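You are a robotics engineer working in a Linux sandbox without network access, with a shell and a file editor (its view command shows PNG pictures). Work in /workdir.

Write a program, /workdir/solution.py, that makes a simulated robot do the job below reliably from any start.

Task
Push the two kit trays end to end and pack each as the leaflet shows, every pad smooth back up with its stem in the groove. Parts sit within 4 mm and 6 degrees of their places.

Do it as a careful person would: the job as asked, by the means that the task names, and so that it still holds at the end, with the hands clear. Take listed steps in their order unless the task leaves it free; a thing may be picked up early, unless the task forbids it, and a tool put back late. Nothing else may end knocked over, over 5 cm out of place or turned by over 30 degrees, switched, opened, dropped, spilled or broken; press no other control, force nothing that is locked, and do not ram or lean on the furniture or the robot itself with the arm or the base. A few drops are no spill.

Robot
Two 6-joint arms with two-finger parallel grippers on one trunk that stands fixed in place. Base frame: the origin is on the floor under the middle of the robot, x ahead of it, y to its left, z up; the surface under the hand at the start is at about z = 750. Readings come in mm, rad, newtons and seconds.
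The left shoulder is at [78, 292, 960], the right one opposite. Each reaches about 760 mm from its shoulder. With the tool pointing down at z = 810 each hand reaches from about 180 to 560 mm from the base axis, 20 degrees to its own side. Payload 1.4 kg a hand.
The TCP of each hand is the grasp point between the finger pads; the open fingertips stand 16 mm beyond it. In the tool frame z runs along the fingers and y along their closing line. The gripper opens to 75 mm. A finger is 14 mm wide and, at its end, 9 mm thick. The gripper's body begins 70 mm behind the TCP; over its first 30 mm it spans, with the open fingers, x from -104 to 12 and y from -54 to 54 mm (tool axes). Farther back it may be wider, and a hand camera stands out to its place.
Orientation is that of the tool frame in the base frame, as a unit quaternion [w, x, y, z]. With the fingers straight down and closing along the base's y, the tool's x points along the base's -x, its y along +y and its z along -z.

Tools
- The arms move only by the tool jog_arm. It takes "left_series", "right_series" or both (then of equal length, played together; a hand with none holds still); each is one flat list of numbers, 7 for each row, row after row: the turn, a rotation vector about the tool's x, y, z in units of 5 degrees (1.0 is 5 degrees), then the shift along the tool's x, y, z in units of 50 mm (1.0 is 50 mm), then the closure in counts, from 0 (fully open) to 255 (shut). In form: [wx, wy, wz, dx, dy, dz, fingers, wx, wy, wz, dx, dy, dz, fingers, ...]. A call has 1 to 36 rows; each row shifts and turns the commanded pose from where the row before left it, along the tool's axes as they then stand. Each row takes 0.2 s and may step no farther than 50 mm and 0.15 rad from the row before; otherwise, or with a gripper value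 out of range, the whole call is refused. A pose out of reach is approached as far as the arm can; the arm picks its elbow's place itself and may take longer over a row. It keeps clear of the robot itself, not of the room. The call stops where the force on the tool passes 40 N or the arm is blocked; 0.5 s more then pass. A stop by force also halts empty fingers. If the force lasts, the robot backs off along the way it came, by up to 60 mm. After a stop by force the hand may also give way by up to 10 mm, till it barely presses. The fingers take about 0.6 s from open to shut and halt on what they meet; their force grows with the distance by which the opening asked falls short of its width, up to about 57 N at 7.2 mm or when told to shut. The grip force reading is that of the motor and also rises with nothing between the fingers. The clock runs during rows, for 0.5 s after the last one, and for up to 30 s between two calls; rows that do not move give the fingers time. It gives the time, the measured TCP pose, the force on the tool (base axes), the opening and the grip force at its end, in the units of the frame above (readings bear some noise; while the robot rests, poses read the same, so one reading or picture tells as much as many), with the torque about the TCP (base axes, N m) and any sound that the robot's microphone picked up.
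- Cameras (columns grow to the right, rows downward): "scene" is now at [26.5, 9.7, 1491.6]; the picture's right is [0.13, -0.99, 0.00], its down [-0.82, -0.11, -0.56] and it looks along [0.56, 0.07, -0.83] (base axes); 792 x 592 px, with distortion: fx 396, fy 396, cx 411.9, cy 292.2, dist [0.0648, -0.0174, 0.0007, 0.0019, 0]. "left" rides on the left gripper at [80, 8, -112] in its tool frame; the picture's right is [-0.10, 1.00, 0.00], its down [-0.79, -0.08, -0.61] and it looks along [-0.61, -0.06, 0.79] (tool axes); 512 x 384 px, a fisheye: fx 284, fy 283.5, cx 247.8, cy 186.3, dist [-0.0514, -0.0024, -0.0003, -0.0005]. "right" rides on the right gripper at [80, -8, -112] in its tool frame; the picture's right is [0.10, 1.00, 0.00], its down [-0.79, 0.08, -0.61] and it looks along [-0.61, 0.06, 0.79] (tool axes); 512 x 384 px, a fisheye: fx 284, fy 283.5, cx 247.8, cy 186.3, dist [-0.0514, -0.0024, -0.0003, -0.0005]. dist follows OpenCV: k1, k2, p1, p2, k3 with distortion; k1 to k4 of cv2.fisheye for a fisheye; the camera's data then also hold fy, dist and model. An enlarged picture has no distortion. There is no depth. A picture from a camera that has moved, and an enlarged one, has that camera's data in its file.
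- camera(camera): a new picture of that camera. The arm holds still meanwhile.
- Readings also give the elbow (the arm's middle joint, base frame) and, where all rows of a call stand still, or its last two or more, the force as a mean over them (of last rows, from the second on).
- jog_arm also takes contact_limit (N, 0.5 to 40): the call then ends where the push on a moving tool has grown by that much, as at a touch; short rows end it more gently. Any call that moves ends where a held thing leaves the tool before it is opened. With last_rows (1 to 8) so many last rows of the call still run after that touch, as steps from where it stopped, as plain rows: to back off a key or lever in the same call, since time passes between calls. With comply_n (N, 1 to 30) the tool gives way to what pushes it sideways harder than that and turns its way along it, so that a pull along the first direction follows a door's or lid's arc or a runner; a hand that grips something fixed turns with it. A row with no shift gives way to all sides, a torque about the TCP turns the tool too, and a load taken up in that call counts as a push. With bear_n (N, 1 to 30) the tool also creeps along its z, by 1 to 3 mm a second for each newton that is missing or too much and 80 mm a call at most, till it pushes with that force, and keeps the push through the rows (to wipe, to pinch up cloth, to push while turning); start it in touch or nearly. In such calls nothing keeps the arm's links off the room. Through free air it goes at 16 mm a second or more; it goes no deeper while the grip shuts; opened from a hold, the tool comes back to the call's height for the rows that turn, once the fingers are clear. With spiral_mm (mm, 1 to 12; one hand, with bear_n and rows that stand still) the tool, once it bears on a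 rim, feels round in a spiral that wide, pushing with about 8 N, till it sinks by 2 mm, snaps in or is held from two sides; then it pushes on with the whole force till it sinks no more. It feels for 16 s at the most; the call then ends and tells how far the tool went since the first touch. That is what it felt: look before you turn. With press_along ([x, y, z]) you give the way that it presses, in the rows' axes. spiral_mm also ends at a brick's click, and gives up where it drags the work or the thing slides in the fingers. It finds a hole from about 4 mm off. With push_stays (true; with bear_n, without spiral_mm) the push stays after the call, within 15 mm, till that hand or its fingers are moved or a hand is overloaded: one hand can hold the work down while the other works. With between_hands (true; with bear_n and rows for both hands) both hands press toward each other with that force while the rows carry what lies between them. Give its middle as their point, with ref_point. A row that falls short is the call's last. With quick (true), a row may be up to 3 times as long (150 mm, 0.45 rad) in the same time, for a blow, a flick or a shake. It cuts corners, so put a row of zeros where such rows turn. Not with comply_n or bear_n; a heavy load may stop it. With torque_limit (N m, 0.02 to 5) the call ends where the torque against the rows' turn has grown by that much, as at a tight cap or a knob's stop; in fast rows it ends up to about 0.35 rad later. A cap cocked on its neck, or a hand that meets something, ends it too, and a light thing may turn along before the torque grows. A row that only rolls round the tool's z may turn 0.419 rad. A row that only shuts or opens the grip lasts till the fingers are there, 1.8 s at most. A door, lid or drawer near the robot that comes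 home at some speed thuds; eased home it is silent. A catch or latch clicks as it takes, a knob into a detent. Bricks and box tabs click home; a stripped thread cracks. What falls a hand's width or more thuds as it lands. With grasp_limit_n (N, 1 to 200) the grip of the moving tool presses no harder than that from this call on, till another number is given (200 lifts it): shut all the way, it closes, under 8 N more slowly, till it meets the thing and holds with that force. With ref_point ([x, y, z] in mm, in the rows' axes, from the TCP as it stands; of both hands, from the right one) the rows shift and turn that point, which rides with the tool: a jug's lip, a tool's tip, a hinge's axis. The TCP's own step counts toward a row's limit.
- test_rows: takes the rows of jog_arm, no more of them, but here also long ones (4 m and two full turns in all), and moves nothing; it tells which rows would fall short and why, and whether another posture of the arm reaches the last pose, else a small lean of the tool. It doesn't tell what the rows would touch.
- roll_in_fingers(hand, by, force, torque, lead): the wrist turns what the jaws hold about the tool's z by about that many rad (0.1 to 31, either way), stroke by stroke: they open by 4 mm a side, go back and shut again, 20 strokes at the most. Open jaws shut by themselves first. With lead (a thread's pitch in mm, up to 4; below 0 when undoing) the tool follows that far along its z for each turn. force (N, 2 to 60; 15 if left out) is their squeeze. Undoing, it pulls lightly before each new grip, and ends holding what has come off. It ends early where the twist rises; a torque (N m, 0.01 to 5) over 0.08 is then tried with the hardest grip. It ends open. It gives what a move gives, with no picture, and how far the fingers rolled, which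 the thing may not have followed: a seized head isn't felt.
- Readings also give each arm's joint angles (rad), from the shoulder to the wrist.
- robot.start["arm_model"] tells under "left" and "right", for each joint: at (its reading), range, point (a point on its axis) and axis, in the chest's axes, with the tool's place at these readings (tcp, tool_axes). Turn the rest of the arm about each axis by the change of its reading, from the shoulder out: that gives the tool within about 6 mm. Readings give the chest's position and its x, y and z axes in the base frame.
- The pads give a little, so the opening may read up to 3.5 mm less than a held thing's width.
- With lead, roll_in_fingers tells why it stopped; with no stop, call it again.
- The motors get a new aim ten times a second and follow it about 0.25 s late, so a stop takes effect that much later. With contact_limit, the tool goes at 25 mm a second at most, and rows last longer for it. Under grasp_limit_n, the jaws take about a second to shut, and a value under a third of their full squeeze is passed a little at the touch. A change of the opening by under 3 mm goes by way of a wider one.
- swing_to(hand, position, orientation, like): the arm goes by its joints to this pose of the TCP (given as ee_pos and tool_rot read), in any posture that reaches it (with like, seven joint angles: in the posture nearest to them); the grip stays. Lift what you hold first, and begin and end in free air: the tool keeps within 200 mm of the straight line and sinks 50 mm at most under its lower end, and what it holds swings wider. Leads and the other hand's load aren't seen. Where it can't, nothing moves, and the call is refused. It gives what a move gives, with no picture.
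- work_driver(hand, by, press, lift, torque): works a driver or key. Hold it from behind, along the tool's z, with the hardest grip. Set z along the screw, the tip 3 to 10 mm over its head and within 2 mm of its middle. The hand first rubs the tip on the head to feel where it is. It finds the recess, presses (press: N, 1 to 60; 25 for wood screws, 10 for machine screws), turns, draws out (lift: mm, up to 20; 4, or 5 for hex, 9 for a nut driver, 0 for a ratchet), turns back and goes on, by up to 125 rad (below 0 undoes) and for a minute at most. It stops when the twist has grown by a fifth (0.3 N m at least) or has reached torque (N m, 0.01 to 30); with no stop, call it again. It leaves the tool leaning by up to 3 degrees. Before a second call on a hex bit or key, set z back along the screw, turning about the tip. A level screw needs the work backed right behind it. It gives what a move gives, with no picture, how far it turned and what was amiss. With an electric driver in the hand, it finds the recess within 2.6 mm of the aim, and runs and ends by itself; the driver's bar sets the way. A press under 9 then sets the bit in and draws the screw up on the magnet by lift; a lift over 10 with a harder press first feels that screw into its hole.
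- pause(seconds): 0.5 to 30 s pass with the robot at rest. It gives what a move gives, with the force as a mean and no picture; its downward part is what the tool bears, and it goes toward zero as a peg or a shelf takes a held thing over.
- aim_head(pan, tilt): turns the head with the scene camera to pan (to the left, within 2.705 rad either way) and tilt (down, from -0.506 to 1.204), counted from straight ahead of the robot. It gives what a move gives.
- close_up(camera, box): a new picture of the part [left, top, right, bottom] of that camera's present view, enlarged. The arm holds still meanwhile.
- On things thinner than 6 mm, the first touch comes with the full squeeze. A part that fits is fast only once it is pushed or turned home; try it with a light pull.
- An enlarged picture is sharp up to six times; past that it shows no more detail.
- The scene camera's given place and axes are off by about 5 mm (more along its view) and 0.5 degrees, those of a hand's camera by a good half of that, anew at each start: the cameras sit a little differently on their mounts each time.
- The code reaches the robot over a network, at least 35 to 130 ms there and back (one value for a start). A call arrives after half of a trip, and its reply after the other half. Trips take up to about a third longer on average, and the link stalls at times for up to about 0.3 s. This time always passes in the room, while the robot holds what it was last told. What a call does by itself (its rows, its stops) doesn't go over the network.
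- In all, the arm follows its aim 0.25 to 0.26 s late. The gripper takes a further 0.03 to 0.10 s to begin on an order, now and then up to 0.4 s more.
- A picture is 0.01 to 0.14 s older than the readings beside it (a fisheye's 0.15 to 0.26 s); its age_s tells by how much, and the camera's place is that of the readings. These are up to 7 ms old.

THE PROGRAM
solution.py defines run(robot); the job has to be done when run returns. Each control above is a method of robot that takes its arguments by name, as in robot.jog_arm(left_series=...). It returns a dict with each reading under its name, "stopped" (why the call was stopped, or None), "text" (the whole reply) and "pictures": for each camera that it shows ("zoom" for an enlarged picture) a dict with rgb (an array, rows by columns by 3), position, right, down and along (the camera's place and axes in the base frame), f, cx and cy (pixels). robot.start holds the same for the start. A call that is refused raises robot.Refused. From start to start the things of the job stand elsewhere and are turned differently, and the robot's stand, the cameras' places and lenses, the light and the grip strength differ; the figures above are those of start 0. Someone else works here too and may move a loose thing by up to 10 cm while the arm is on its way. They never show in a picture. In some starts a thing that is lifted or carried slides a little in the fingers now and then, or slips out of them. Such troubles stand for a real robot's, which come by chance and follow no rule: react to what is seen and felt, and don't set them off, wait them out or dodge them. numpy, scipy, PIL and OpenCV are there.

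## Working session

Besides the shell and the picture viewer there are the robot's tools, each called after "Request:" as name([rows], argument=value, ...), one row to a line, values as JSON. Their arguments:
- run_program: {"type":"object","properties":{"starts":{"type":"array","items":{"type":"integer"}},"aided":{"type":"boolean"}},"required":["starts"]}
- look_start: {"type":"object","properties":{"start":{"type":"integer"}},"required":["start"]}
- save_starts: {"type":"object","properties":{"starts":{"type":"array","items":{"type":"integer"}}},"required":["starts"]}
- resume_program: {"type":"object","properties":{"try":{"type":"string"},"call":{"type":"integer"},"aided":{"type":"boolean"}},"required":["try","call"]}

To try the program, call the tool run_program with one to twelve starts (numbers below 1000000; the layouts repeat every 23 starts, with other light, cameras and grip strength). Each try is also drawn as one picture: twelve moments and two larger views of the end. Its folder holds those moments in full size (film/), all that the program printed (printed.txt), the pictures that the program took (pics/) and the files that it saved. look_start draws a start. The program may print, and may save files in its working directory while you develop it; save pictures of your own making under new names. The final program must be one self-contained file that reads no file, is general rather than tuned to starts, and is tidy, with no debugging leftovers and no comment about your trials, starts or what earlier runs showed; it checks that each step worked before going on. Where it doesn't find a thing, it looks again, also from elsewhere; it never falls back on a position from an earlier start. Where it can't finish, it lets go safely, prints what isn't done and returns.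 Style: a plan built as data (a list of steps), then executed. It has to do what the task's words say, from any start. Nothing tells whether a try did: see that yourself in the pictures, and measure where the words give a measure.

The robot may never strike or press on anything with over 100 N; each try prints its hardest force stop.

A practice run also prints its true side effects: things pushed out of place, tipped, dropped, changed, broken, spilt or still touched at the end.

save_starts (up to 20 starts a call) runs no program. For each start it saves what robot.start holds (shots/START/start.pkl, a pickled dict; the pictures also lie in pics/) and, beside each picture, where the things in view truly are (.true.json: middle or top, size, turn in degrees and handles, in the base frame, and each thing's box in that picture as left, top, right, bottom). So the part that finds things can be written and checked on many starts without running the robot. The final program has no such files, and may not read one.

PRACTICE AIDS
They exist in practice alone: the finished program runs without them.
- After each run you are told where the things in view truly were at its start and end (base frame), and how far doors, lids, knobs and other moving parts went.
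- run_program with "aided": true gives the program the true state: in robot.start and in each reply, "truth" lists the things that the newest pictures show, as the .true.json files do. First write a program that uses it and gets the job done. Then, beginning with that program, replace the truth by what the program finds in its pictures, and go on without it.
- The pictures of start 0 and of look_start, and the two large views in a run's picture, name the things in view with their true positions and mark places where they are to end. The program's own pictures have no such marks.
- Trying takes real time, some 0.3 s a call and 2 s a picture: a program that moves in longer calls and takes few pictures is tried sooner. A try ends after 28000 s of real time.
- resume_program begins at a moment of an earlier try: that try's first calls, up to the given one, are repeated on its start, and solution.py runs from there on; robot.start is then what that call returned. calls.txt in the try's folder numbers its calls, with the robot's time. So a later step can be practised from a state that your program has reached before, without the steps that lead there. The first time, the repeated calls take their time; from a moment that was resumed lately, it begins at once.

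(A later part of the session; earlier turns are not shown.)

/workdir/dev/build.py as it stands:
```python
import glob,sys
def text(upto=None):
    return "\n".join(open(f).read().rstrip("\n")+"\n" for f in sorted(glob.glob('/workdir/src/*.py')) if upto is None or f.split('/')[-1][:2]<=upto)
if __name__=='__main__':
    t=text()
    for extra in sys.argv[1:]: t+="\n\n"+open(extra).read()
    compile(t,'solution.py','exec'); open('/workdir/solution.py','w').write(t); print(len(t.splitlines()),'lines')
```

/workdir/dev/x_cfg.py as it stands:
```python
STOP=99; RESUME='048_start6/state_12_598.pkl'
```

```bash
cd /workdir; cat src/20_shapes.py src/50_sight.py; cat dev/debug.py; cat dev/go.sh
```

```text
# ---------------------------------------------------------------- shapes
# Each shape is a set of convex solids. A tray's frame lies under its middle, x away from the
# groove's side and y towards the cable's end; a part's axes are those of its tray when packed.

def block(xs, ys, zs):
    return np.array([(x, y, z) for x in xs for y in ys for z in zs], float)


def slab(half_x, half_y, radius, levels, centre=(0, 0)):
    """An upright solid with rounded corners; levels are (height, inset) pairs."""
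    angles = np.arange(32) * math.pi / 16 + math.pi / 32
    ring = np.c_[np.cos(angles), np.sin(angles)]
    core = np.sign(ring) * (half_x - radius, half_y - radius) + centre
    return np.vstack([np.c_[core + ring * (radius - inset), np.full(32, z)] for z, inset in levels])


def peg(centre, radius, low, high):
    return slab(radius, radius, radius, [(low, 0), (high, 0)], centre)


def axle(levels):
    """A round solid along y; levels are (y, radius) pairs."""
    angles = np.arange(48) * math.pi / 24
    return np.vstack([np.c_[r * np.cos(angles), np.full(48, y), r * np.sin(angles)] for y, r in levels])


def prism(profile, ys):
    return np.array([(x, y, z) for x, z in profile for y in ys], float)


def sheet(plan, zs):
    return np.array([(x, y, z) for x, y in plan for z in zs], float)


def planes_of(solid):
    return np.unique(ConvexHull(solid).equations.round(3), axis=0)


class Shape:
    """tone: its colour; step: the spacing of outline points; rough: how far (mm) the real outline
    strays; share and length: how much of the outline must be found; drawn: how many of the
    solids give an outline; marks: solids of the opposite tone; walls: what hides other things,
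    where not the solids themselves; telltale: points that have its tone only if it is the right
    way round."""

    def __init__(self, solids, tone, step=2.0, rough=0.15, share=0.5, length=60, drawn=None, marks=(), walls=None,
                 telltale=None):
        self.plain, solids = len(solids), [*solids, *marks]
        self.solids, self.tone, self.step, self.rough = solids, tone, step, rough
        self.share, self.length, self.drawn, self.telltale = share, length, drawn, telltale
        self.planes = [planes_of(solid) for solid in solids]
        self.blockers = [planes_of(solid) for solid in walls] if walls else self.planes
        self.points, self.bulk = np.vstack(solids), np.vstack(walls or solids)
        self.middle = (self.points.min(0) + self.points.max(0)) / 2


TRAY = Shape(
    [slab(73.5, 117.5, 10.5, [(97, 0), (100, 0), (101.5, 0.4), (102.6, 1.5), (103, 3)])], "pulp",
    step=4.0, rough=0.25, share=0.65, length=160,
    walls=[block((-73, 73), (107, 117), (97, 103)), block((-73, 73), (-117, -106), (97, 103)),
           block((-73, -63), (-117, 117), (97, 103)), block((64, 73), (-117, 117), (97, 103)),
           block((-66, 66), (106, 109), (30, 100)), block((-66, 66), (-108, -105), (0, 100)),
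           block((-66, -63), (-108, 108), (30, 100)), block((-66, -33), (-66, 28), (30, 100)),
           block((-66, -33), (70, 85), (30, 100)), block((12, 34), (-4, 28), (30, 96)),
           block((12, 34), (-80, -44), (30, 96)), block((12, 66), (-80, 28), (30, 69)),
           block((34, 66), (17, 30), (30, 100)), block((57, 66), (-80, -14), (30, 94)),
           block((34, 66), (28, 71), (30, 87)), block((12, 66), (69, 107), (30, 60))],
    telltale=np.vstack([block(np.r_[-58:-38:4], np.r_[-60:-38:4, -16:22:4], [100]),
                        block(np.r_[17:32:4], np.r_[-72:-48:4], [95])]))
POST = Shape([axle([(-99.5, 38.6), (-97.3, 43.8), (-94.5, 46), (-89, 43.8), (-86.9, 38.6)]),
              axle([(-90, 19.1), (97, 19.1), (99.5, 18)]),
              np.vstack([axle([(32.9, 40), (56.8, 40)]) + (-0.3, 0, 1.1), prism([(37, 43.1)], (32.9, 56.8))]),
              peg((54.1, 44.9), 10.9, 34.9, 42.9), block((33, 54.1), (34, 55.8), (34.9, 40.9))],
             "dark", step=3.0, rough=0.3)
LINK = Shape([block((-8.7, 8.7), (-37.5, 40), (0, 14.2)), peg((0, 44.3), 10.7, 0, 16), peg((0, -45.3), 9.3, 0, 14)],
             "steel", rough=0.3, share=0.7)
PAD = Shape([slab(50.9, 43, 11.5, [(0, 1.7), (1.7, 0), (6.4, 0), (7.9, 1.5)]), block((-63, -49), (-4.2, 4.2), (1, 7.4))],
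            "dark", step=3.0, share=0.65, telltale=block(np.r_[-61:-54:2], (-2, 0, 2), [7]))
CABLE = Shape(
    [sheet([(-41.5, -4.1), (-41.3, 5.7), (-27.7, 12.9), (-21.5, 13.7), (2, 6), (2, -2.4), (-20.4, -9.1), (-29.6, -9.3),
            (-37.7, -6.8)], (-1.5, 9)),
     sheet([(2, 6.8), (24.2, 13.2), (34.6, 11.5), (41.5, 8.5), (45.2, 3.7), (44.5, -2.6), (34.6, -8.1), (24.9, -9.1),
            (2, -3)], (-1.5, 8)),
     carry(flat(15, 0, 0, -8.4), block((-1.4, 20.5), (-7.2, 7.1), (7, 16.3))), block((-35.6, -20), (-1.5, 6.8), (7, 15.2))],
    "dark", rough=0.4, share=0.5, length=50,
    marks=[carry(flat(15, 0, 0, -8.4), block((20.5, 32), (-5.3, 4.8), (11.8, 16.1))),
           block((-41.9, -35.6), (-1, 5.7), (14, 15.3)),
           sheet([(0.1, 4.2), (2.6, 4.7), (3.5, -1.6), (2.7, -6), (-0.2, -6), (-1.4, 1.3)], (9.5, 11)),
           sheet([(3.7, -2), (-3.7, -12.4), (-5.2, -11.6), (0.6, 1.5)], (11.8, 13.2))])
CREST = [(-27.5, 0.2, -0.8), (-22.3, 0.7, -2.2), (-18.8, 0, -3.5), (-14, 1.3, -1.7), (-8.6, 2, -1.2), (-4, 0.2, -3),
         (-2, 0.8, -2.6), (0.7, 0.6, -2.2), (4.5, 0.3, -3), (11, 1.7, -2.2), (16, 0.3, -3.2), (20.3, 1.8, -2.5),
         (24.8, 0.2, -2.8), (28.7, 0.8, 0)]
POUCH = Shape([sheet([(x - 0.7, y + 0.8) for x, *ys in pair for y in ys], (29, 29.2)) for pair in zip(CREST, CREST[1:])],
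              "grey", step=1.0, rough=0.3, share=0.5, length=40, walls=[block((-33, 33), (-2.5, 2.5), (0, 29))])
LIMB = Shape([peg((0, 0), 42, -30, 290)[::4]], "any")
CAMERA = Shape([block((10, 95), (-16, 16), (-125, -88))], "any")
FINGER = [(16, 6.2, -5.1, 0.4, 3.0), (12, 6.5, -9.3, 0.5, 3.5), (0, 7, -17, 0, 5.2), (-12, 7.3, -27, 0.5, 7.0),
          (-25, 7.5, -39.5, 1.4, 12.1), (-38, 7.5, -54, 2.9, 17.5), (-50, 7.5, -78, 4, 22.5), (-64, 8, -100, 4, 25)]


@functools.lru_cache(None)
def hand_shape(gap):
    """The gripper in the tool's frame; FINGER gives z, both edges' x, and the inner and outer y."""
    levels = [np.array([(front, inner, z), (front, outer, z), (back, inner, z), (back, 0.8 * outer, z)])
              + (0, gap / 2, 0) for z, front, back, inner, outer in FINGER]
    pieces = [np.vstack(pair) * (1, side, 1) for pair in zip(levels, levels[1:]) for side in (1, -1)]
    body = [block((-104, 10), (-50, 50), (-85, -64)), peg((-44, 0), 36, -250, -85)[::4]]
    walls = [np.vstack(pieces[first:last:2]) for first, last in ((0, 6), (1, 6), (6, 14), (7, 14))]
    return Shape(pieces + body, "dark", share=0.7, length=150, drawn=10, walls=walls + body)


def hand_points(gap):
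    """Points all over what the gripper and its camera can touch with, in the tool's frame."""
    def filled(*spans):
        return block(*(np.linspace(low, high, int(abs(high - low) / 9) + 2) for low, high in spans))

    fingers = [filled((back, 7), (side * gap / 2, side * (gap / 2 + thick)), zs) for side in (1, -1)
               for zs, back, thick in (((3, -8), -33, 8.5), ((-8, -16), -34, 14.5), ((-16, -32), -53, 16.5),
                                       ((-32, -50), -75, 22.5), ((-50, -70), -100, 27))]
    return np.vstack(fingers + [filled((-104, 12), (-54, 54), (-70, -75)), filled((68, 92), (-20, 20), (-100, -124)),
                                filled((12, 66), (-12, 12), (-100, -105))])

# ---------------------------------------------------------------- finding things

Kind = collections.namedtuple("Kind", "name shape height spread region headings")
ANY_WAY = np.arange(-90, 90, 5)
KINDS = {kind.name: kind for kind in (
    Kind("tray", TRAY, TABLE, sigmas((20, 20, 0.3), (0.1, 0.1, 4)), ((260, 560), (-400, 320)), ANY_WAY),
    Kind("post", POST, 800.5, sigmas((20, 20, 1), (0.5, 3, 3)), ((480, 660), (-320, 280)), np.arange(-9, 10, 3)),
    Kind("pad", PAD, 784, sigmas((20, 20, 0.5), (0.4, 0.4, 4)), ((280, 640), (180, 560)), np.arange(-45, 46, 5)),
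    Kind("link", LINK, 756, sigmas((20, 20, 0.4), (0.5, 1, 4)), ((240, 660), (-620, -260)), ANY_WAY),
    Kind("cable", CABLE, 756, sigmas((20, 20, 0.5), (2, 1, 4)), ((240, 660), (-620, -260)), np.arange(0, 360, 5)),
    Kind("pouch", POUCH, 756, sigmas((20, 20, 0.5), (3, 1, 4)), ((440, 680), (-620, -260)), np.arange(-108, -71, 3)))}


class Sight:
    """Takes pictures and keeps the world's beliefs up to date."""

    def __init__(self, robot, world, arms):
        self.robot, self.world = robot, world
        self.lenses = {arm: View(robot.start["pictures"][arm.side], arm) for arm in arms}
        self.lenses[None] = View(robot.start["pictures"]["scene"])

    def turn_head(self, pan):
        self.robot.aim_head(pan=pan, tilt=1.0)
        self.lenses[None] = View(self.robot.camera(camera="scene")["pictures"]["scene"])

    def picture(self, arm, points):
        """A picture of these points from an arm's camera, or from the head's; None if they are out of view."""
        lens, camera = self.lenses[arm], arm.side if arm else "scene"
        seen = carry(inverse(self.world.eye(lens)), points)
        pixels = lens.pixels(seen[seen[:, 2] > 10])
        if not len(pixels):
            return None
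        pad = max(12.0, (lens.size[0] / 6 - np.ptp(pixels, axis=0).max()) / 2)
        low, high = np.maximum(pixels.min(0) - pad, 0), np.minimum(pixels.max(0) + pad, lens.size - 1)
        if (high - low).min() < 20:
            return None
        if (high - low).max() > (0.4 if arm else 0.8) * lens.size[0]:
            view = View(self.robot.camera(camera=camera)["pictures"][camera], arm)
        else:
            box = [int(edge) for edge in (*low, *high)]
            view = View(self.robot.close_up(camera=camera, box=box)["pictures"]["zoom"], arm)
        if arm:
            arm.reading = view.given @ inverse(arm.mount)
        return view

    def look(self, arm, *things):
        """Look at things; tells for each whether it is where it was believed to be, or None if hidden."""
        view = self.picture(arm, np.vstack([carry(self.world.place(thing), thing.shape.points) for thing in things]))
        return [view and self.world.observe(view, thing) for thing in things]

    def candidates(self, kind, arm, region, headings, count):
        """Poses, best first, at which something of a kind is seen."""
        world, reach = self.world, np.abs(kind.shape.points[:, :2]).max()
        view = self.picture(arm, block(*(np.add(span, (-reach, reach)) * 0.5 + np.array(span) * 0.5 for span in region),
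                                       (TABLE, kind.height + kind.shape.points[:, 2].max())))
        if view is None:
            return []
        eye, found = world.eye(view), []
        others = world.around(view, None)
        for frame, score in search(view, eye, kind.shape, pose((0, 0, kind.height)), region, headings, 2 * count + 5):
            fit = register(view, kind.shape, inverse(eye) @ frame, np.diag(sigmas(3, (1, 1, 3)) ** 2), others)
            if fit.share > kind.shape.share - 0.1 and fit.length > 2 * kind.shape.length - 30:
                found.append((score + fit.share, frame))
        return [frame for _, frame in sorted(found, key=lambda each: -each[0])]

    def admit(self, thing, frame, arm=None):
        """Check a candidate in a close picture, either way round, and take it on if it holds."""
        world, shape = self.world, thing.shape
        for other in world.things:
            if other.shape is shape and other is not thing and np.linalg.norm((world.place(other) - frame)[:3, 3]) < 20:
                return False
        view = self.picture(arm, carry(frame, shape.points * 1.15))
        if view is None:
            return False
        eye, others, fits = world.eye(view), world.around(view, thing), []
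        for turn in (0, 180):
            start = inverse(eye) @ frame @ about("z", turn)
            fit = register(view, shape, start, np.diag(sigmas((4, 4, 2), (1, 1, 3)) ** 2), others)
            fits.append((fit.share + facing(view, shape, fit.pose), turn, fit))
        _, turn, fit = max(fits, key=lambda each: each[0])
        if fit.share < shape.share or fit.length < shape.length:
            return False
        world.put(thing, frame @ about("z", turn), thing.kind.spread)
        world.learn(view, thing, fit)
        return True

    def find(self, things, arm=None, region=None, headings=None):
        """Search for things of one kind; returns those that were not found."""
        kind, missing = things[0].kind, list(things)
        for thing in things:
            self.world.drop(thing)
        headings = kind.headings if headings is None else headings
        for frame in self.candidates(kind, arm, region or kind.region, headings, len(things)):
            if missing and self.admit(missing[0], frame, arm):
                missing.pop(0)
        return missing


def facing(view, shape, relative):
    """How much better a shape's telltale points show its tone than they would were it turned round."""
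    if shape.telltale is None:
        return 0
    here, opposite = (sample(view.tone(shape.tone), view.pixels(carry(relative @ about("z", turn), shape.telltale))[None]).mean()
                      for turn in (0, 180))
    return 3 * (here - opposite) / (abs(here) + abs(opposite) + 10)
# ---- development only
import pickle, time, json
np.set_printoptions(precision=1, suppress=True, linewidth=200)
import builtins
_log=open('log.txt','w',buffering=1); _moves=open('moves.txt','w',buffering=1)
def print(*a,**k): builtins.print(*a,file=_log)
def say(*a): print(*a); builtins.print(*a)
_count=[0]; _shown=[]; _T0=time.time()
def six(f): return np.round(to_six(f)/sigmas(1,1),1).tolist()
def _draw(view,items,fits):
    im=np.ascontiguousarray((255*(view.rgb/255.)**.6).astype('u1'))
    for shape,rel,others,color in fits:
        for p in edges(view,shape,rel,others)[1]: cv2.circle(im,tuple((p*16).astype(int)),12,color,-1,cv2.LINE_AA,4)
    return im
_obs=World.observe; _match=World.match; _learn=World.learn; _pic=Sight.picture
_last={}
def _picture(self,arm,points):
    v=_pic(self,arm,points)
    if v is not None: _count[0]+=1; v.n=_count[0]; v.fits=[]
    return v
def _m(self,view,thing,slack=0.0):
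    f=_match(self,view,thing,slack); _last.setdefault('fits',[]).append(f); return f
def _save(view): cv2.imwrite(f'v{view.n:03d}.jpg',_draw(view,None,view.fits)[:,:,::-1],[cv2.IMWRITE_JPEG_QUALITY,88])
def _o(self,view,thing):
    _last['fits']=[]; before=self.relative(view,thing); others=self.around(view,thing)
    r=_obs(self,view,thing); f=max(_last['fits'],key=lambda f:f.share)
    print(f"  v{view.n} {view.arm.side[0] if view.arm else 's'} {thing.name}: {r} {'/'.join(f'{g.share:.2f}' for g in _last['fits'])} L{f.length:.0f} d={six(inverse(before)@(self.relative(view,thing) if r else f.pose))}")
    view.fits.append((thing.shape,self.relative(view,thing) if r else f.pose,others,(0,255,0) if r else (255,0,0))); _save(view)
    return r
World.observe=_o; World.match=_m; Sight.picture=_picture
_admit=Sight.admit
def _a(self,thing,frame,arm=None):
    r=_admit(self,thing,frame,arm); print(f'  v{_count[0]} admit {thing.name} {r}',six(self.world.place(thing) if r else frame)); return r
Sight.admit=_a
_find=Sight.find
_NAME={'tray':'kit tray','post':'kit post','link':'kit link arm','pad':'kit charging pad','pouch':'kit screw pouch','cable':'kit cable bundle'}
def _true(kind,t):
    f=flat(*t['centre'],t['yaw']+(90 if kind in('tray','link','pad') else 0))@pose(-np.array(_MID.get(kind,(0,0,51)),float)); f[2,3]=KINDS[kind].height; return f
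def _f(self,things,*a,**k):
    lost=_find(self,things,*a,**k); kind=things[0].kind
    if lost: say('VISION missed',len(lost),kind.name,'hand' if a else 'head')
    if _rb[0].truth:
        _rb[0].camera(camera='scene'); T=[_true(kind.name,t) for t in _rb[0].truth if t['name']==_NAME[kind.name]]
        for th in things:
            if th in lost or not T: continue
            f=self.world.place(th); g=min(T,key=lambda g:np.linalg.norm((g-f)[:3,3])); d=np.linalg.norm((g-f)[:3,3]); h=wrapped(heading(g)-heading(f))
            if d>35 or abs(h)>8: say(f'VISION wrong {th.name} {d:.0f} {h:.0f}')
    if FIX and not _B[0].row and a:
        _rb[0].camera(camera='scene'); T=[_true(kind.name,t) for t in _rb[0].truth if t['name']==_NAME[kind.name]]
        for th in things:
            if th in lost: continue
            f=self.world.place(th); g=min(T,key=lambda g:np.linalg.norm((g-f)[:3,3])); d=np.linalg.norm((g-f)[:3,3]); h=wrapped(heading(g)-heading(f))
            if d>22 or abs(h)>8: say(f'VISION wrong {th.name} {d:.0f} {h:.0f}'); self.world.drop(th); lost.append(th)
        for th in lost[:]:
            for g in T:
                if all(o.shape is not th.shape or np.linalg.norm((self.world.place(o)-g)[:3,3])>22 for o in self.world.things):
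                    self.world.put(th,g,sigmas((5,5,.5),(.5,.5,1))); r=self.look(None,th); say('VISION fixed',th.name,r); lost.remove(th); break
    return lost
Sight.find=_f
def calib(world):
    for k in world.blocks:
        if isinstance(k,tuple) and k[1] in('joints','mount','stand'): print('   ',k[0].side,k[1],world.value(k)/(DEG if k[1] in('joints','sag') else sigmas(1,1)))
    print('    scene',world.value('scene')/sigmas(1,1))
# ---- harness: call count, truth, saved states
class _Robot:
    def __init__(s,r): s.r=r; s.n=0; s.start=r.start; s.Refused=r.Refused; s.truth=[]; s.t=0
    def __getattr__(s,k):
        f=getattr(s.r,k)
        def g(**kw):
            o=f(**kw); s.n+=1; s.t=o.get('time_s',s.t)
            if o.get('truth'): s.truth=o['truth']; _watch(s,k)
            if o.get('stopped'): print('  STOPPED',o['stopped'])
            for l in o.get('text','').splitlines():
                if any(w in l.lower() for w in('sound','heard','thud','click')): print('  SOUND',l[:200])
            if k=='jog_arm':
                side='left' if 'left_series' in kw else 'right'
                _moves.write(f"{s.n} t{s.t:.1f} {side[0]} rows {len(kw[side+'_series'])//7} q {np.round(o[side+'_joint angles'],2).tolist()} p {o[side+'_ee_pos']} gap {o[side+'_finger_gap']} F {o[side+'_force']} \n")
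                for kk,v in o.items():
                    if kk not in _KNOWN and not kk.startswith(('left_','right_')) and 'joints allow' not in kk: print('  REPLY',s.n,kk,str(v)[:200])
            if k=='jog_arm': s.last=o
            return o
        return g
_seen={}; _KNOWN={'stopped','text','pictures','truth','time_s','chest position','chest axes','head pan, tilt'}
def _watch(r,k):
    if k not in('camera','close_up'): return
    with open('truth.jsonl','a') as f: f.write(json.dumps([r.n,r.t,[(t['name'],t['centre'],t['yaw'],t['tilt'],t['foot_top_z']) for t in r.truth],[(a.gap,six(a.hand)) for a in _B[0].arms] if _B[0] else None])+'\n')
    for t in r.truth:
        old=_seen.setdefault(t['name'],[]); c=np.array(t['centre']); full=len(old)>=(2 if t['name'].startswith('kit') else 1)
        d=[np.linalg.norm(c-o) for o in old]
        if d and min(d)<6: old[int(np.argmin(d))]=c; continue
        if not full: old.append(c); continue
        same=[np.array(u['centre']) for u in r.truth if u['name']==t['name'] and u is not t]
        d=[x+(1e4 if any(np.linalg.norm(o-u)<6 for u in same) else 0) for x,o in zip(d,old)]; i=int(np.argmin(d))
        held=_B[0] and any(x.holder and x.kind and x.kind.name in t['name'] and np.linalg.norm(_B[0].place(x)[:3,3]-c)<60 for x in _B[0].world.things)
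        if not held and not(t['name']=='kit tray' and _pushing[0]): print(f"  MOVED call {r.n} {t['name']} {old[i]} -> {c} yaw {t['yaw']} tilt {t['tilt']} z {t['foot_top_z']}")
        old[i]=c
_pushing=[0]
_G=globals(); _rb=[None]
def _names(): return {id(v):k for k,v in _G.items() if isinstance(v,(type,Shape))}
def _dump(bench,name):
    names=_names()
    class P(pickle.Pickler):
        def persistent_id(s,o):
            if o is _rb[0]: return '@robot'
            return names.get(id(o)) if isinstance(o,(type,Shape)) and getattr(o,'__module__','')==Shape.__module__ else None
    for v in bench.sight.lenses.values(): v.rgb=v.rgb[:2,:2]; v.tones={}; v.slopes={}
    P(open(name,'wb')).dump(bench)
def _load(path):
    class U(pickle.Unpickler):
        def persistent_load(s,k): return _rb[0] if k=='@robot' else _G[k]
    b=U(open(path,'rb')).load()
    for a in b.arms:
        if not isinstance(a.load,tuple): a.load=NO_LOAD
        a.fingers.shape=hand_shape(round(a.gap))
        c=a.chain; c.twists=np.zeros((6,4,4)); c.twists[:,:3,:3]=np.cross(np.eye(3),c.axes[:,None]); c.twists[:,:3,3]=np.cross(c.points,c.axes)
    for k,ts in b.things.items():
        for t in ts: t.kind=KINDS[k]
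    return b
_perform=perform; _run=run; RESUME=None; STOP=99; RETRY=False; GOON=False; FIX=False; VERB=False; ZOOM=True
def perform(bench,step):
    i=PLAN.index(step) if step in PLAN else -1; r=_rb[0]
    _B[0]=bench
    if i==STOP: _dump(bench,f'state_{i}_{r.n}.pkl')
    if i>=STOP: return True
    _dump(bench,f'state_{i}_{r.n}.pkl'); print(f'== {i} {step.what} call {r.n} t {r.t:.0f} real {time.time()-_T0:.0f}')
    ok=_perform(bench,step) if RETRY else _once(bench,step)
    if not ok: say('FAILED',step.what)
    if not ok and GOON and i>2:
        ps=[p for p in bench.things[step.arguments[0]] if p not in bench.packed]
        for p in sorted(ps,key=lambda p:(not p.holder,p.frame is not None))[:1]:
            if p.holder: p.holder.bear(NO_LOAD); p.holder.open(75)
            bench.world.drop(p); bench.packed[p]=None
        return True
    return ok
def run(robot):
    import traceback
    try: _run2(robot)
    except Exception as e: print(traceback.format_exc()); say('CRASH',repr(e)[:100])
def _run2(robot):
    r=_rb[0]=_Robot(robot)
    if RESUME:
        _,i,n=RESUME.split('/')[-1][:-4].split('_'); r.n=int(n); b=_B[0]=_load('/workdir/runs/'+RESUME)
        for s in PLAN[int(i):]:
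            if not perform(b,s): print('not done',s.what); break
        try: b.use(None)
        except Trouble as e: print(e)
    else: _run(r)
    _report(r)
    say(f'== end call {r.n} t {r.t:.0f} real {time.time()-_T0:.0f}')
_B=[None]
_MID={'post':(7.5,0,1),'link':(0,0,8),'pad':(-11,0,4),'pouch':(0,0,15),'cable':(-.5,.8,7)}
def _tframe(k): return flat(*k['centre'][:2],750,k['yaw']+90)
def _cmp(bench,part,tray,tag='belief'):
    T=_rb[0].truth; c=carry(bench.place(part),_MID[part.kind.name]); tp=bench.place(tray)
    near=lambda name,p:min([t for t in T if name in t['name']],key=lambda t:np.linalg.norm(np.subtract(t['centre'],p)),default=None)
    t,k=near(part.kind.name+(' ' if part.kind.name in('link','cable') else ''),c),near('kit tray',tp[:3,3]+(0,0,50))
    if t and k: print(f'    {tag} {part.kind.name} true',carry(inverse(_tframe(k)),t['centre']),'belief err',carry(inverse(tp),c)-carry(inverse(_tframe(k)),t['centre']),'yaw',wrapped(t['yaw']-k['yaw']-90),'tilt',t['tilt'],'z',np.subtract(t['foot_top_z'],750))
def _report(r):
    if r.start.get('truth') is None and not r.truth: return
    r.camera(camera='scene'); T=r.truth; trays=[t for t in T if t['name']=='kit tray']; b=_B[0]
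    for t in T:
        if t['name'].startswith('kit') and t not in trays and trays:
            k=min(trays,key=lambda k:np.hypot(*np.subtract(k['centre'],t['centre'])[:2])); p=carry(inverse(_tframe(k)),t['centre'])
            if abs(p[0])<75 and abs(p[1])<120: print(' TRUE',t['name'][4:],'tray',k['centre'][1],p,'yaw',wrapped(t['yaw']-k['yaw']-90),'tilt',t['tilt'],'z',np.subtract(t['foot_top_z'],750))
    if ZOOM and b:
        for n,t in zip('RL',b.trays):
            if t.frame is not None: cv2.imwrite(f'end_{n}.jpg',_pic(b.sight,None,carry(b.place(t),TRAY.points)).rgb[:,:,::-1])
_lu=line_up
def line_up(bench,part,tray):
    try: _lu(bench,part,tray)
    finally: _cmp(bench,part,tray)
_push=push
def push(bench,tray,goal,spot):
    print(f' push {tray.name} at {spot.point[:2]} way {spot.way[:2]} need {shortfall(spot,bench.place(tray),goal):.1f} from {six(bench.place(tray))}')
    _push(bench,tray,goal,spot); print(f'  -> left {shortfall(spot,bench.place(tray),goal):.1f} at {six(bench.place(tray))}')
_settle=Arm.work_to; _press=Arm.press
def _p(self,goal):
    n=_rb[0].n; _press(self,goal); print(f'  press {self.side[0]} x{_rb[0].n-n} {np.round(difference(self.hand,goal)/sigmas(1,1),1).tolist()} F {self.force}')
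Arm.press=_p
def _s(self,goal,*a,**k):
    n=_rb[0].n
    try: return _settle(self,goal,*a,**k)
    finally: print(f'  settle {self.side[0]} x{_rb[0].n-n} {np.round(difference(self.hand,goal)/sigmas(1,1),1).tolist()}'+(f' bias {self.friction.mean[:,0]*1e3} F {self.force}' if VERB else ''))
Arm.work_to=_s
_track=Bench.track
def _t(self,arm,thing):
    _pushing[0]=1
    try: _track(self,arm,thing)
    finally: _pushing[0]=0
    pass; print('    hand in thing',six(inverse(self.place(thing))@arm.hand@inverse(WEDGE)),'F',arm.force)
Bench.track=_t
def _once(bench,step):
    try: step.action(bench,*step.arguments); return True
    except Trouble as e:
        print('TROUBLE',e); return False
_pick=pick_up; _put=put_down; _open=Arm.open; _pack=pack
def pick_up(bench,part,grip):
    print(f' pick {part.name} {grip.arm.side} room {grip.room:.0f} at {six(bench.place(part))} grip {six(grip.pick@inverse(DOWN))}')
    _pick(bench,part,grip); a=grip.arm; print('  lifted gap',a.gap,'F',a.force,'lead',a.lead()*1e3,'bias',a.friction.mean[:,0]*1e3,'band',a.friction.mean[:,1]*1e3)
def put_down(bench,part,tray,seat,*a):
    _cur[:]=bench,part,tray,seat
    try: _put(bench,part,tray,seat,*a)
    finally: _cur[:]=[]
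_cur=[]
def _op(self,gap,**k):
    if _cur: b,p,t,s=_cur; print('  release at',six(inverse(b.place(t)@s)@b.place(p)),'F',self.force,'lead',self.lead()*1e3,'bias',self.friction.mean[:,0]*1e3)
    if _cur and _rb[0].truth: _rb[0].camera(camera='scene'); _cmp(b,p,t,'before')
    h=self.hand; _open(self,gap,**k)
    if _cur and _rb[0].truth: _rb[0].camera(camera='scene'); _cmp(b,p,t,'after')
    pass; print(f'  open {gap:.0f}: gap {self.gap} force {_rb[0].last[self.side+"_grasp_force"]} hand moved',np.round(difference(self.hand,h)/sigmas(1,1),1).tolist())
Arm.open=_op
def pack(bench,kind,index):
    _pack(bench,kind,index)
    for p,t in bench.packed.items():
        if p.kind.name==kind and t is bench.trays[index]: print(' PACKED',p.name,'off',six(inverse(bench.place(t)@PACKING[kind].seat)@bench.place(p)),'tray',six(bench.place(t))); _cmp(bench,p,t,'packed')
PLAN[:]=[s._replace(action=pack) if s.action is _pack else s for s in PLAN]
#!/bin/bash
# usage: go.sh STOP [RUN/state_file] [extra python]
cd /workdir; { echo "STOP=$1"; [ -n "$2" ] && echo "RESUME='$2'"; echo "$3"; } > dev/x_cfg.py; python dev/build.py dev/debug.py dev/x_cfg.py
```

```bash
cd /workdir; cat src/30_vision.py; cat dev/x_tamp.py
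```

```text
# ---------------------------------------------------------------- pictures

class View:
    """A picture with its lens; arm is the arm that carried the camera, if any."""

    def __init__(self, picture, arm=None):
        self.rgb = picture["rgb"]
        self.size = np.array(self.rgb.shape[1::-1])
        self.model, self.dist = picture.get("model"), picture.get("dist")
        self.focal = np.array([picture["f"], picture.get("fy", picture["f"])])
        self.centre = np.array([picture["cx"], picture["cy"]])
        self.given = frame_of([picture[key] for key in ("right", "down", "along")], picture["position"])
        self.arm, self.tones, self.slopes = arm, {}, {}

    def pixels(self, points):
        """Where points in the camera's frame appear."""
        radius = np.hypot(points[..., :1], points[..., 1:2]) + 1e-9
        if self.model == "fisheye":
            angle = np.arctan2(radius, points[..., 2:])
            bent = np.minimum(angle, 1.5) ** 2
            plane = points[..., :2] / radius * angle * np.polyval([*self.dist[::-1], 1], bent)
        else:
            plane = points[..., :2] / np.maximum(points[..., 2:], 1)
        if self.model == "radial":
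            k1, k2, p1, p2, k3 = self.dist
            x, y = plane[..., :1], plane[..., 1:]
            r2 = np.minimum(x * x + y * y, 3)
            plane = plane * (1 + k1 * r2 + k2 * r2 ** 2 + k3 * r2 ** 3) + np.concatenate(
                [2 * p1 * x * y + p2 * (r2 + 2 * x * x), p1 * (r2 + 2 * y * y) + 2 * p2 * x * y], -1)
        return plane * self.focal + self.centre

    def shows(self, pixels, border=4):
        inside = ((pixels > border) & (pixels < self.size - 1 - border)).all(-1)
        if self.model == "fisheye":
            inside &= np.linalg.norm(pixels - self.centre, axis=-1) < 0.93 * self.focal[0]
        return inside

    def tone(self, name):
        """A grey picture in which things of that colour stand out bright."""
        if name not in self.tones:
            red, green, blue = cv2.split(cv2.GaussianBlur(self.rgb.astype(np.float32), (0, 0), 0.6))
            colour = np.maximum(np.maximum(green - red, red - blue), 0)
            self.tones[name] = {"dark": lambda: -(green + 1.5 * colour),
                                "steel": lambda: -(green + 1.5 * colour - 5 * np.clip(blue - green, -8, 8) + 40),
                                "pulp": lambda: red + np.maximum(red - blue, 0),
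                                "grey": lambda: green - np.minimum(1.5 * colour, green)}[name]()
        return self.tones[name]

    def slope(self, name, blur):
        """The tone's gradient, scaled so that any clear edge has about length 1."""
        if (name, blur) not in self.slopes:
            tone = cv2.GaussianBlur(self.tone(name), (0, 0), blur)
            slope = np.dstack([cv2.Sobel(tone, -1, 1, 0), cv2.Sobel(tone, -1, 0, 1)]) * blur / 8
            floor = 0.04 * (np.abs(tone) + 30)
            self.slopes[name, blur] = slope / (np.linalg.norm(slope, axis=2) + floor)[..., None]
        return self.slopes[name, blur]


def sample(image, pixels):
    pixels = pixels.astype(np.float32)
    return cv2.remap(image, pixels[..., 0], pixels[..., 1], cv2.INTER_LINEAR, borderMode=cv2.BORDER_REPLICATE)


def crossing(planes, eye, rays, margin):
    """How far along each ray it enters a convex solid; infinite where it misses."""
    towards = rays @ planes[:, :3].T
    towards[np.abs(towards) < 1e-9] = 1e-9
    depth = (margin - planes[:, :3] @ eye - planes[:, 3]) / towards
    enter = np.where(towards < 0, depth, 0).max(1)
    return np.where(enter < np.where(towards > 0, depth, np.inf).min(1), enter, np.inf)


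def outline(shape, relative, step):
    """Points and tangents, in a shape's frame, of its outline as seen from a camera, and which lie on marks."""
    eye = inverse(relative)[:3, 3]
    points, tangents, marked = [], [], []
    for index, solid in enumerate(shape.solids[:shape.drawn]):
        seen = carry(relative, solid)
        axis = seen.mean(0) / np.linalg.norm(seen.mean(0))
        across = np.cross((0, 1, 0), axis)
        plane = seen @ np.array([across, np.cross(axis, across)]).T / np.maximum(seen @ axis, 1)[:, None]
        corners = solid[cv2.convexHull((plane * 1000).astype(np.float32), returnPoints=False)[:, 0]]
        sides = np.roll(corners, -1, 0) - corners
        ends = np.r_[0, np.cumsum(np.linalg.norm(sides, axis=1))]
        along = np.arange(step / 2, ends[-1], step)
        side = np.searchsorted(ends, along) - 1
        tangent = sides[side] / np.diff(ends)[side, None]
        point = corners[side] + tangent * (along - ends[side])[:, None]
        free, mark = np.ones(len(point), bool), index >= shape.plain
        for other, planes in enumerate(shape.planes):
            if other != index:
                depth = crossing(planes, eye, point - eye, 0.4)
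                free &= (1 - depth) * np.linalg.norm(eye) < 2 if mark else np.isinf(depth)
        points.append(point[free])
        tangents.append(-tangent[free] if mark else tangent[free])
        marked.append(np.full(free.sum(), mark))
    return np.vstack(points), np.vstack(tangents), np.concatenate(marked)


def edges(view, shape, relative, others, margin=2.0, border=4):
    """The unhidden outline: its points, pixels, outward normals and the pixels' Jacobians."""
    points, tangents, marked = outline(shape, relative, shape.step)
    seen = carry(relative, points)
    free = view.shows(view.pixels(seen), border) & (seen[:, 2] > 10)
    for other, place in others:
        back = inverse(place)
        rays = seen @ back[:3, :3].T
        depth = np.where(~marked & (other.tone == shape.tone != "pulp"), 1e9, 1)
        for planes in other.blockers:
            free &= crossing(planes, back[:3, 3], rays, margin if other.tone != "pulp" else 0) > depth
    points, tangents, seen = points[free], tangents[free], seen[free]
    pixels = view.pixels(seen)
    slope = np.stack([view.pixels(seen + axis * 0.01) - pixels for axis in relative[:3, :3].T], 2) / 0.01
    along = np.einsum("nij,nj->ni", slope, tangents)
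    normals = along[:, ::-1] * (1, -1) / (np.linalg.norm(along, axis=1, keepdims=True) + 1e-9)
    return points, pixels, normals, np.concatenate([slope, np.cross(points[:, None], slope)], 2)


def nearest_edge(tone, pixels, normals, reach):
    """Offset along each normal of the best fall in tone within reach, and its contrast."""
    offsets = np.arange(-reach - 1, reach + 1.01, 0.5)
    values = sample(tone, pixels[:, None] + offsets[None, :, None] * normals[:, None])
    fall, offsets = values[:, :-4] - values[:, 4:], offsets[2:-2]
    level = np.abs(values[:, :-4]) + np.abs(values[:, 4:]) + 40
    peak = (fall[:, 1:-1] >= fall[:, :-2]) & (fall[:, 1:-1] > fall[:, 2:])
    merit = np.where(peak, np.minimum(fall / level, 0.2)[:, 1:-1], 0) * np.exp(-(offsets[1:-1] / reach) ** 2)
    rows, best = np.arange(len(pixels)), merit.argmax(1) + 1
    before, top, after = (fall[rows, best + i] for i in (-1, 0, 1))
    fine = np.clip(0.5 * (before - after) / np.minimum(before - 2 * top + after, -1e-6), -1, 1)
    return offsets[best] + 0.5 * fine, np.where(merit.max(1) > 0, top / level[rows, best], 0)


def scatter(view, shape, relative, spread, others):
    """The most likely offset of a shape's pose, by trying many within its spread."""
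    _, pixels, normals, jacobian = edges(view, shape, relative, others)
    if len(pixels) < 12:
        return np.zeros(6)
    keep = np.linspace(0, len(pixels) - 1, min(len(pixels), 110)).astype(int)
    pixels, normals, jacobian = pixels[keep], normals[keep], jacobian[keep].reshape(-1, 6)
    root = np.linalg.cholesky(spread)
    moves = (jacobian @ root).astype(np.float32)
    width = math.sqrt((moves ** 2).sum() / len(keep))
    blur = max(1.0, min(4.0, round(width / 4)))
    random = np.random.default_rng(0)
    tried = random.standard_normal((int(np.clip(40 * (width / blur) ** 2, 600, 12000)), 6)) * 1.3
    _, gains, directions = np.linalg.svd(moves / math.sqrt(len(keep)), full_matrices=False)
    for blur in (blur, max(1.0, blur / 2), max(1.0, blur / 2), 1.0):
        where = pixels + (tried.astype(np.float32) @ moves.T).reshape(len(tried), -1, 2)
        match = -(sample(view.slope(shape.tone, blur), where) * normals).sum(2)
        score = (match * np.abs(match)).mean(1) - 0.004 * (tried ** 2).sum(1)
        best = tried[np.argsort(-score)[:25]]
        jitter = random.standard_normal((25, 40, 6)) * np.minimum(0.5 * blur / (gains + 1e-9), 0.5)
        jitter[:, 0] = 0
        tried = (best[:, None] + jitter @ directions).reshape(-1, 6)
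    return root @ best[0]


Fit = collections.namedtuple("Fit", "pose information pull share length")


def register(view, shape, relative, spread, others):
    """Fit a shape's outline to a picture.

    Returns the pose seen from the camera, the information that the edges hold on it, their
    pull away from it, the share of the outline that was found and the outline's length in mm.
    """
    spread = spread + np.diag(sigmas(0.4, 0.15) ** 2)
    offset = scatter(view, shape, relative, spread, others)
    prior, tone = np.linalg.inv(spread), view.tone(shape.tone)
    scale = view.focal[0] / np.linalg.norm(carry(relative, shape.middle))
    noise = math.hypot(0.3, shape.rough * scale)
    for reach in np.maximum((5, 4, 3, 3, 2.5), 3 * noise).round(0):
        points, pixels, normals, jacobian = edges(view, shape, relative @ from_six(offset), others)
        if len(points) < 12:
            return Fit(relative, None, None, 0, 0)
        gap, contrast = nearest_edge(tone, pixels, normals, reach)
        rows, step = np.einsum("ni,nij->nj", normals, jacobian), np.zeros(6)
        for _ in range(4):
            miss = gap - rows @ step
            weight = np.clip(contrast / 0.06, 0, 1) ** 2 / (1 + (miss / max(noise, reach / 5)) ** 2) ** 2
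            weight *= shape.step / 12 / noise ** 2
            information, pull = rows.T @ (rows * weight[:, None]), rows.T @ (weight * gap)
            step = np.linalg.solve(information + prior, pull - prior @ offset)
        offset = to_six(from_six(offset) @ from_six(step))
    found = (np.abs(gap - rows @ step) < max(2.2 * noise, 1.1)) & (contrast > 0.03)
    return Fit(relative @ from_six(offset), information, pull - information @ step, found.mean(),
               len(found) * shape.step)


def search(view, eye, shape, resting, region, headings, count):
    """The best few poses, with scores, of a shape that lies anywhere in a region (xs, ys).

    The picture is redrawn as if the camera looked straight down, so that a shift of the
    thing is a shift of its outline.
    """
    level, cell = carry(resting, shape.middle)[2], 0.7 * shape.step
    rim = np.linalg.norm(shape.points - shape.middle, axis=1).max() * 1.3 + 8
    xs, ys = (np.arange(high + rim, low - rim, -cell) for low, high in region)
    ground = np.stack(np.broadcast_arrays(xs[:, None], ys, level), -1)
    pixels = view.pixels(carry(inverse(eye), ground))
    flat_view = View({"rgb": sample(view.rgb, pixels), "f": (eye[2, 3] - level) / cell,
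                      "cx": (ys[0] - eye[1, 3]) / cell, "cy": (xs[0] - eye[0, 3]) / cell, "position": eye[:3, 3],
                      "right": (0, -1, 0), "down": (-1, 0, 0), "along": (0, 0, -1)})
    slope = flat_view.slope(shape.tone, 1.0) * view.shows(pixels)[..., None].astype(np.float32)
    border, middle = int(rim / cell), np.array([len(ys) // 2, len(xs) // 2])
    rows, columns = len(xs) - 2 * border, len(ys) - 2 * border
    scores = np.zeros((len(headings), rows, columns), np.float32)
    for score, turn in zip(scores, headings):
        frame = flat(xs[middle[1]], ys[middle[0]], 0, turn) @ resting
        _, where, normals, _ = edges(flat_view, shape, inverse(flat_view.given) @ frame, [], border=-1e4)
        keep = np.linspace(0, len(where) - 1, 70).astype(int)
        for (u, v), normal in zip(np.clip(where[keep] - middle + border, 0, 2 * border).round().astype(int),
                                  normals[keep].astype(np.float32)):
            patch = slope[v:v + rows, u:u + columns]
            match = np.maximum(patch[..., 0] * -normal[0] - patch[..., 1] * normal[1], 0)
            score += match * match / 70
    found, best, apart = [], scores.max(0), 0.35 * np.ptp(shape.points, axis=0)[:2] + 5
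    places = ground[border:border + rows, border:border + columns]
    for _ in range(count):
        row, column = np.unravel_index(best.argmax(), best.shape)
        turn = headings[scores[:, row, column].argmax()]
        frame = flat(*places[row, column, :2], 0, turn)
        found.append((frame @ resting, best[row, column]))
        best[(np.abs(carry(inverse(frame), places)[..., :2]) < apart).all(-1)] = 0
    return found


# ---------------------------------------------------------------- what the robot believes

class Thing:
    """Something with a shape; its pose counts from the base, or from the hand that holds it."""

    def __init__(self, name, shape, kind=None):
        self.name, self.shape, self.kind = name, shape, kind
        self.frame, self.holder = None, None


class World:
    """One Kalman filter over the errors of the cameras and arms and the poses of all things."""

    JOINT_ERROR = np.array([0.6, 1.0, 1.5, 3.0, 3.0, 3.0]) * DEG
    JOINT_SAG = np.array([0.01, 0.1, 0.1, 0.6, 0.6, 0.3]) * DEG
    PLAY = sigmas(0.9, 0.25)

    def __init__(self):
        self.mean, self.cov, self.blocks = np.zeros(0), np.zeros((0, 0)), {}
        self.things, self.arms = [], []
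        self.forget("scene", sigmas((3.5, 3.5, 6), 0.5))

    def add_arm(self, arm):
        self.arms.append(arm)
        for part, spread in (("joints", self.JOINT_ERROR), ("sag", self.JOINT_SAG), ("stand", sigmas(1.5, 0.1)),
                             ("play", self.PLAY), ("mount", sigmas(2.0, 0.25))):
            self.forget((arm, part), spread)
        self.put(arm.fingers, self.hand(arm), sigmas(0.1, 0.05), arm)

    def forget(self, key, spread):
        """Start six numbers of the state afresh."""
        if key not in self.blocks:
            self.blocks[key] = np.arange(6) + len(self.mean)
            self.mean, self.cov = np.pad(self.mean, (0, 6)), np.pad(self.cov, (0, 6))
        block = self.blocks[key]
        self.mean[block], self.cov[block], self.cov[:, block] = 0, 0, 0
        self.cov[block, block] = spread ** 2

    def loosen(self, key, spread, pivot=None):
        """Allow for an unknown move, along and about the axes of a pivot."""
        root = np.diag(spread)
        if pivot is not None:
            turn = pivot[:3, :3]
            root = np.block([[turn, np.cross(pivot[:3, 3], turn.T).T], [np.zeros((3, 3)), turn]]) @ root
        self.cov[np.ix_(self.blocks[key], self.blocks[key])] += root @ root.T

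    def fade(self, arm, travel):
        """An arm's play changes as it moves."""
        block, kept = self.blocks[arm, "play"], math.exp(-travel / 200)
        self.mean[block] *= kept
        self.cov[block] *= kept
        self.cov[:, block] *= kept
        self.loosen((arm, "play"), self.PLAY * math.sqrt(1 - kept ** 2))

    def put(self, thing, frame, spread, holder=None):
        """Take a thing to be at a pose in the base frame; a held thing's spread counts at the TCP."""
        if thing not in self.things:
            self.things.append(thing)
        thing.frame, thing.holder = inverse(self.hand(holder)) @ frame if holder else frame, holder
        self.forget(thing, 0 * spread)
        self.loosen(thing, spread, inverse(thing.frame) if holder else None)

    def shift(self, thing, frame, spread):
        """Take a loose thing to have moved to about this pose."""
        thing.frame = frame @ inverse(from_six(self.value(thing)))
        self.loosen(thing, spread)

    def drop(self, thing):
        if thing in self.things:
            self.things.remove(thing)
        thing.frame, thing.holder = None, None

    def value(self, key):
        return self.mean[self.blocks[key]]

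    def warp(self, arm, angles):
        """What turns a hand's reading into its true pose, at these joint readings."""
        bent = angles + self.value((arm, "joints")) + self.value((arm, "sag")) * arm.chain.weight(angles, arm.load)
        stand, play = self.value((arm, "stand")), self.value((arm, "play"))
        tool = arm.chain.forward(bent)
        tool = moved(tool, stand[:3] + np.cross(stand[3:], tool[:3, 3] - arm.chain.points[0]), stand[3:])
        return moved(tool, play[:3], play[3:]) @ inverse(arm.chain.forward(angles))

    def hand(self, arm):
        return self.warp(arm, arm.angles) @ arm.reading

    def eye(self, view):
        if view.arm:
            return self.hand(view.arm) @ view.arm.mount @ from_six(self.value((view.arm, "mount")))
        return view.given @ from_six(self.value("scene"))

    def place(self, thing):
        own = thing.frame @ from_six(self.value(thing))
        return self.hand(thing.holder) @ own if thing.holder else own

    def relative(self, view, thing):
        if view.arm and thing.holder is view.arm:
            mount = view.arm.mount @ from_six(self.value((view.arm, "mount")))
            return inverse(mount) @ thing.frame @ from_six(self.value(thing))
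        return inverse(self.eye(view)) @ self.place(thing)

    def sensitivity(self, view, thing, about_pose):
        """A thing's pose in a view, counted from about_pose, and its Jacobian by the state."""
        keys = [thing, (view.arm, "mount") if view.arm else "scene"]
        for arm in {view.arm} ^ {thing.holder}:
            keys += [(arm, part) for part in ("joints", "sag", "stand", "play")] if arm else []
        back = inverse(about_pose)
        here = to_six(back @ self.relative(view, thing))
        jacobian = np.zeros((6, len(self.mean)))
        for index in np.concatenate([self.blocks[key] for key in keys]):
            self.mean[index] += 1e-3
            jacobian[:, index] = (to_six(back @ self.relative(view, thing)) - here) / 1e-3
            self.mean[index] -= 1e-3
        return here, jacobian

    def match(self, view, thing, slack=0.0):
        """Fit a thing in a picture, near where it is believed to be."""
        expected = self.relative(view, thing)
        jacobian = self.sensitivity(view, thing, expected)[1]
        spread = jacobian @ self.cov @ jacobian.T + np.diag(sigmas(slack, slack / 2) ** 2)
        return register(view, thing.shape, expected, spread, self.around(view, thing))

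    def around(self, view, thing):
        """All that may hide a thing in a view, as shapes with their poses."""
        others = [(other.shape, self.relative(view, other)) for other in self.things if other is not thing]
        back = inverse(self.eye(view))
        return others + [(shape, back @ frame) for arm in self.arms if arm is not view.arm for shape, frame in arm.limbs()]

    def observe(self, view, thing):
        """Find a thing in a picture and learn from it: True, False if it isn't there, None if it is hidden."""
        fit = self.match(view, thing)
        if fit.length < thing.shape.length * (0.6 if fit.share > 0.9 else 1):
            return None
        if fit.share < thing.shape.share + 0.15:
            fit = max(fit, self.match(view, thing, 2.0), key=lambda each: each.share)
        if fit.share < thing.shape.share:
            return False
        self.learn(view, thing, fit)
        return True

    def learn(self, view, thing, fit):
        soften = np.linalg.inv(np.eye(6) + fit.information @ np.diag(sigmas(0.15, 0.08) ** 2))
        information, pull, before = soften @ fit.information, soften @ fit.pull, self.mean.copy()
        for _ in range(3):
            here, jacobian = self.sensitivity(view, thing, fit.pose)
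            shared = self.cov @ jacobian.T
            gain = shared @ np.linalg.inv(np.eye(6) + information @ jacobian @ shared)
            self.mean = before + gain @ (pull - information @ (here + jacobian @ (before - self.mean)))
        self.cov -= gain @ information @ shared.T
        self.cov = (self.cov + self.cov.T) / 2

def _pt(b,tray,name='pouch'):
    r=_rb[0]; r.camera(camera='scene'); T=r.truth; tp=b.place(tray)
    k=min([t for t in T if t['name']=='kit tray'],key=lambda t:np.linalg.norm(np.subtract(t['centre'],tp[:3,3])))
    ps=[(carry(inverse(_tframe(k)),t['centre']),t) for t in T if name in t['name']]
    ps=[p for p in ps if abs(p[0][1])<118]
    if not ps: return None,'hidden'
    c,t=ps[0]; e=t['foot_top_z'][1]-t['foot_top_z'][0]; p=math.degrees(math.asin(min(e/72.5,1))-math.atan2(30,66))
    return c,'%.0f,%.0f,%.0f p%.0f y%.0f l%d'%(*(c-(-27.3,-76.7,84.5)),p,wrapped(t['yaw']-k['yaw']-90),t['tilt']-90)
def _run2(robot):
    r=_rb[0]=_Robot(robot); b=_B[0]=_load('/workdir/runs/'+RESUME)
    for tray in b.trays[::-1]:
        arm=b.use(b.right); arm.closure=255
        at=lambda x,y,z: b.place(tray)@holds((x,y,z),(25,))[0]
        for trial in range(3):
            c,s=_pt(b,tray); out=[s]; y=-79.5 if c is None else min(c[1],-79.5)
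            arm.move(at(-38,y,150)); b.sight.look(arm,tray); b.sight.look(None,tray)
            arm.settle(at(-38,y,125),2); arm.settle(at(-38,y,109))
            for p,pace in (((-12,y,106),4),((-1,y,101.5),3),((-7,y,101.5),2),((-7,y,112),1.0)):
                arm.move(at(*p),pace=pace); d=difference(arm.hand,at(*p))[:3]
                out.append(_pt(b,tray)[1]+' (%.0f %.0f %.0f)'%tuple(d))
            arm.move(at(-7,y,150)); out.append(_pt(b,tray)[1]); say(' | '.join(out))
    b.use(None)
```

```bash
cd /workdir; cat dev/acc.py | head -40; python dev/acc.py 048 before,after,packed link; cat dev/st.sh
```

```text
import sys,glob,re,numpy as np
G={'post':(-2,2.3,55),'link':(44.7,-40.5,82),'pad':(3.7,-27.8,99),'pouch':(-27.3,-76.7,84.5),'cable':(14.3,88,77)}
def fmt(k,l):
    c=[float(x) for x in re.search(r'\[([^\]]*)\]',l).group(1).split()]; y=float(re.search(r'yaw (\S+)',l).group(1)); y=(y+90)%180-90
    if k in('link','pad'): y=(y+90+45)%90-45
    y=(y+45)%90-45
    z=[float(x) for x in re.search(r'z \[([^\]]*)\]',l).group(1).split()]
    return '%.0f,%.0f,%.0f y%.0f e%.0f'%(*np.subtract(c,G[k]),y,z[1]-z[0])
tags=sys.argv[2].split(',') if sys.argv[2:] else ['TRUE']
for k in (sys.argv[3:] or G):
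    print('##',k)
    for f in sorted(glob.glob(f'/workdir/runs/{sys.argv[1]}*/log.txt'),key=lambda f:int(f.split('start')[1].split('/')[0].split('_')[0])):
        out=[]
        for l in open(f):
            w=l.split()
            if len(w)>2 and w[0] in tags and k in w[1:3]: out.append((w[0][0]+':' if len(tags)>1 else '')+fmt(k,l))
        if out: print(f.split('start')[1].split('/')[0]+':',' | '.join(out).replace('-0,','0,').replace('-0 ','0 '),end='\n' if len(tags)>1 else ' || ')
    print()
## link
0: b:-94,22,29 y0 e17 | a:-94,22,29 y0 e17 | b:1,-4,13 y0 e17 | a:0,-3,0 y0 e17 | p:0,-3,0 y0 e16 | b:0,2,12 y0 e17 | a:0,2,0 y-1 e16 | p:0,2,0 y-1 e16
3: b:-92,20,29 y0 e18 | a:-94,20,29 y0 e17 | b:0,0,15 y0 e22 | a:0,-1,0 y-1 e17 | p:0,-1,0 y-1 e17 | b:2,-3,13 y0 e17 | a:1,-3,0 y-1 e17 | p:1,-3,0 y-1 e16
5: b:-1,-5,12 y-1 e18 | a:-1,-6,-1 y0 e17 | p:-1,-6,0 y0 e16 | b:0,-3,13 y-2 e22 | a:0,-5,-1 y-2 e17 | p:0,-5,0 y-2 e16
6: b:2,0,13 y0 e17 | a:0,-1,0 y-1 e17 | p:0,-1,0 y-1 e16 | b:0,-1,12 y-2 e22 | a:1,-1,0 y-1 e16 | p:1,-1,0 y-1 e16
11: b:-1,1,12 y0 e18 | a:-2,2,0 y0 e16 | p:-2,2,0 y0 e16
18: b:-2,-2,13 y0 e17 | a:-2,-2,0 y0 e17 | p:-2,-2,0 y0 e17 | b:-1,-2,12 y0 e17 | a:0,-2,-1 y1 e17 | p:0,-2,0 y1 e16

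#!/bin/bash
# st.sh RUN FROM TO [lines] [width]
awk -v a="== $2 " -v b="== $3 " 'index($0,a)==1{p=1} index($0,b)==1{p=0} p' /workdir/runs/$1/log.txt | grep -vE "admit| True (0\.[0-9]+/)?[01]\.[6-9]| True 1.00|hand in thing|settle . x[012] |^    belief|lifted gap|open [0-9]+:|REPLY.*(stopped in|left the)" | sed -E 's/ lead .*//; s/, / /g; s/  +/ /g' | cut -c1-${5:-150} | head -${4:-30}
```

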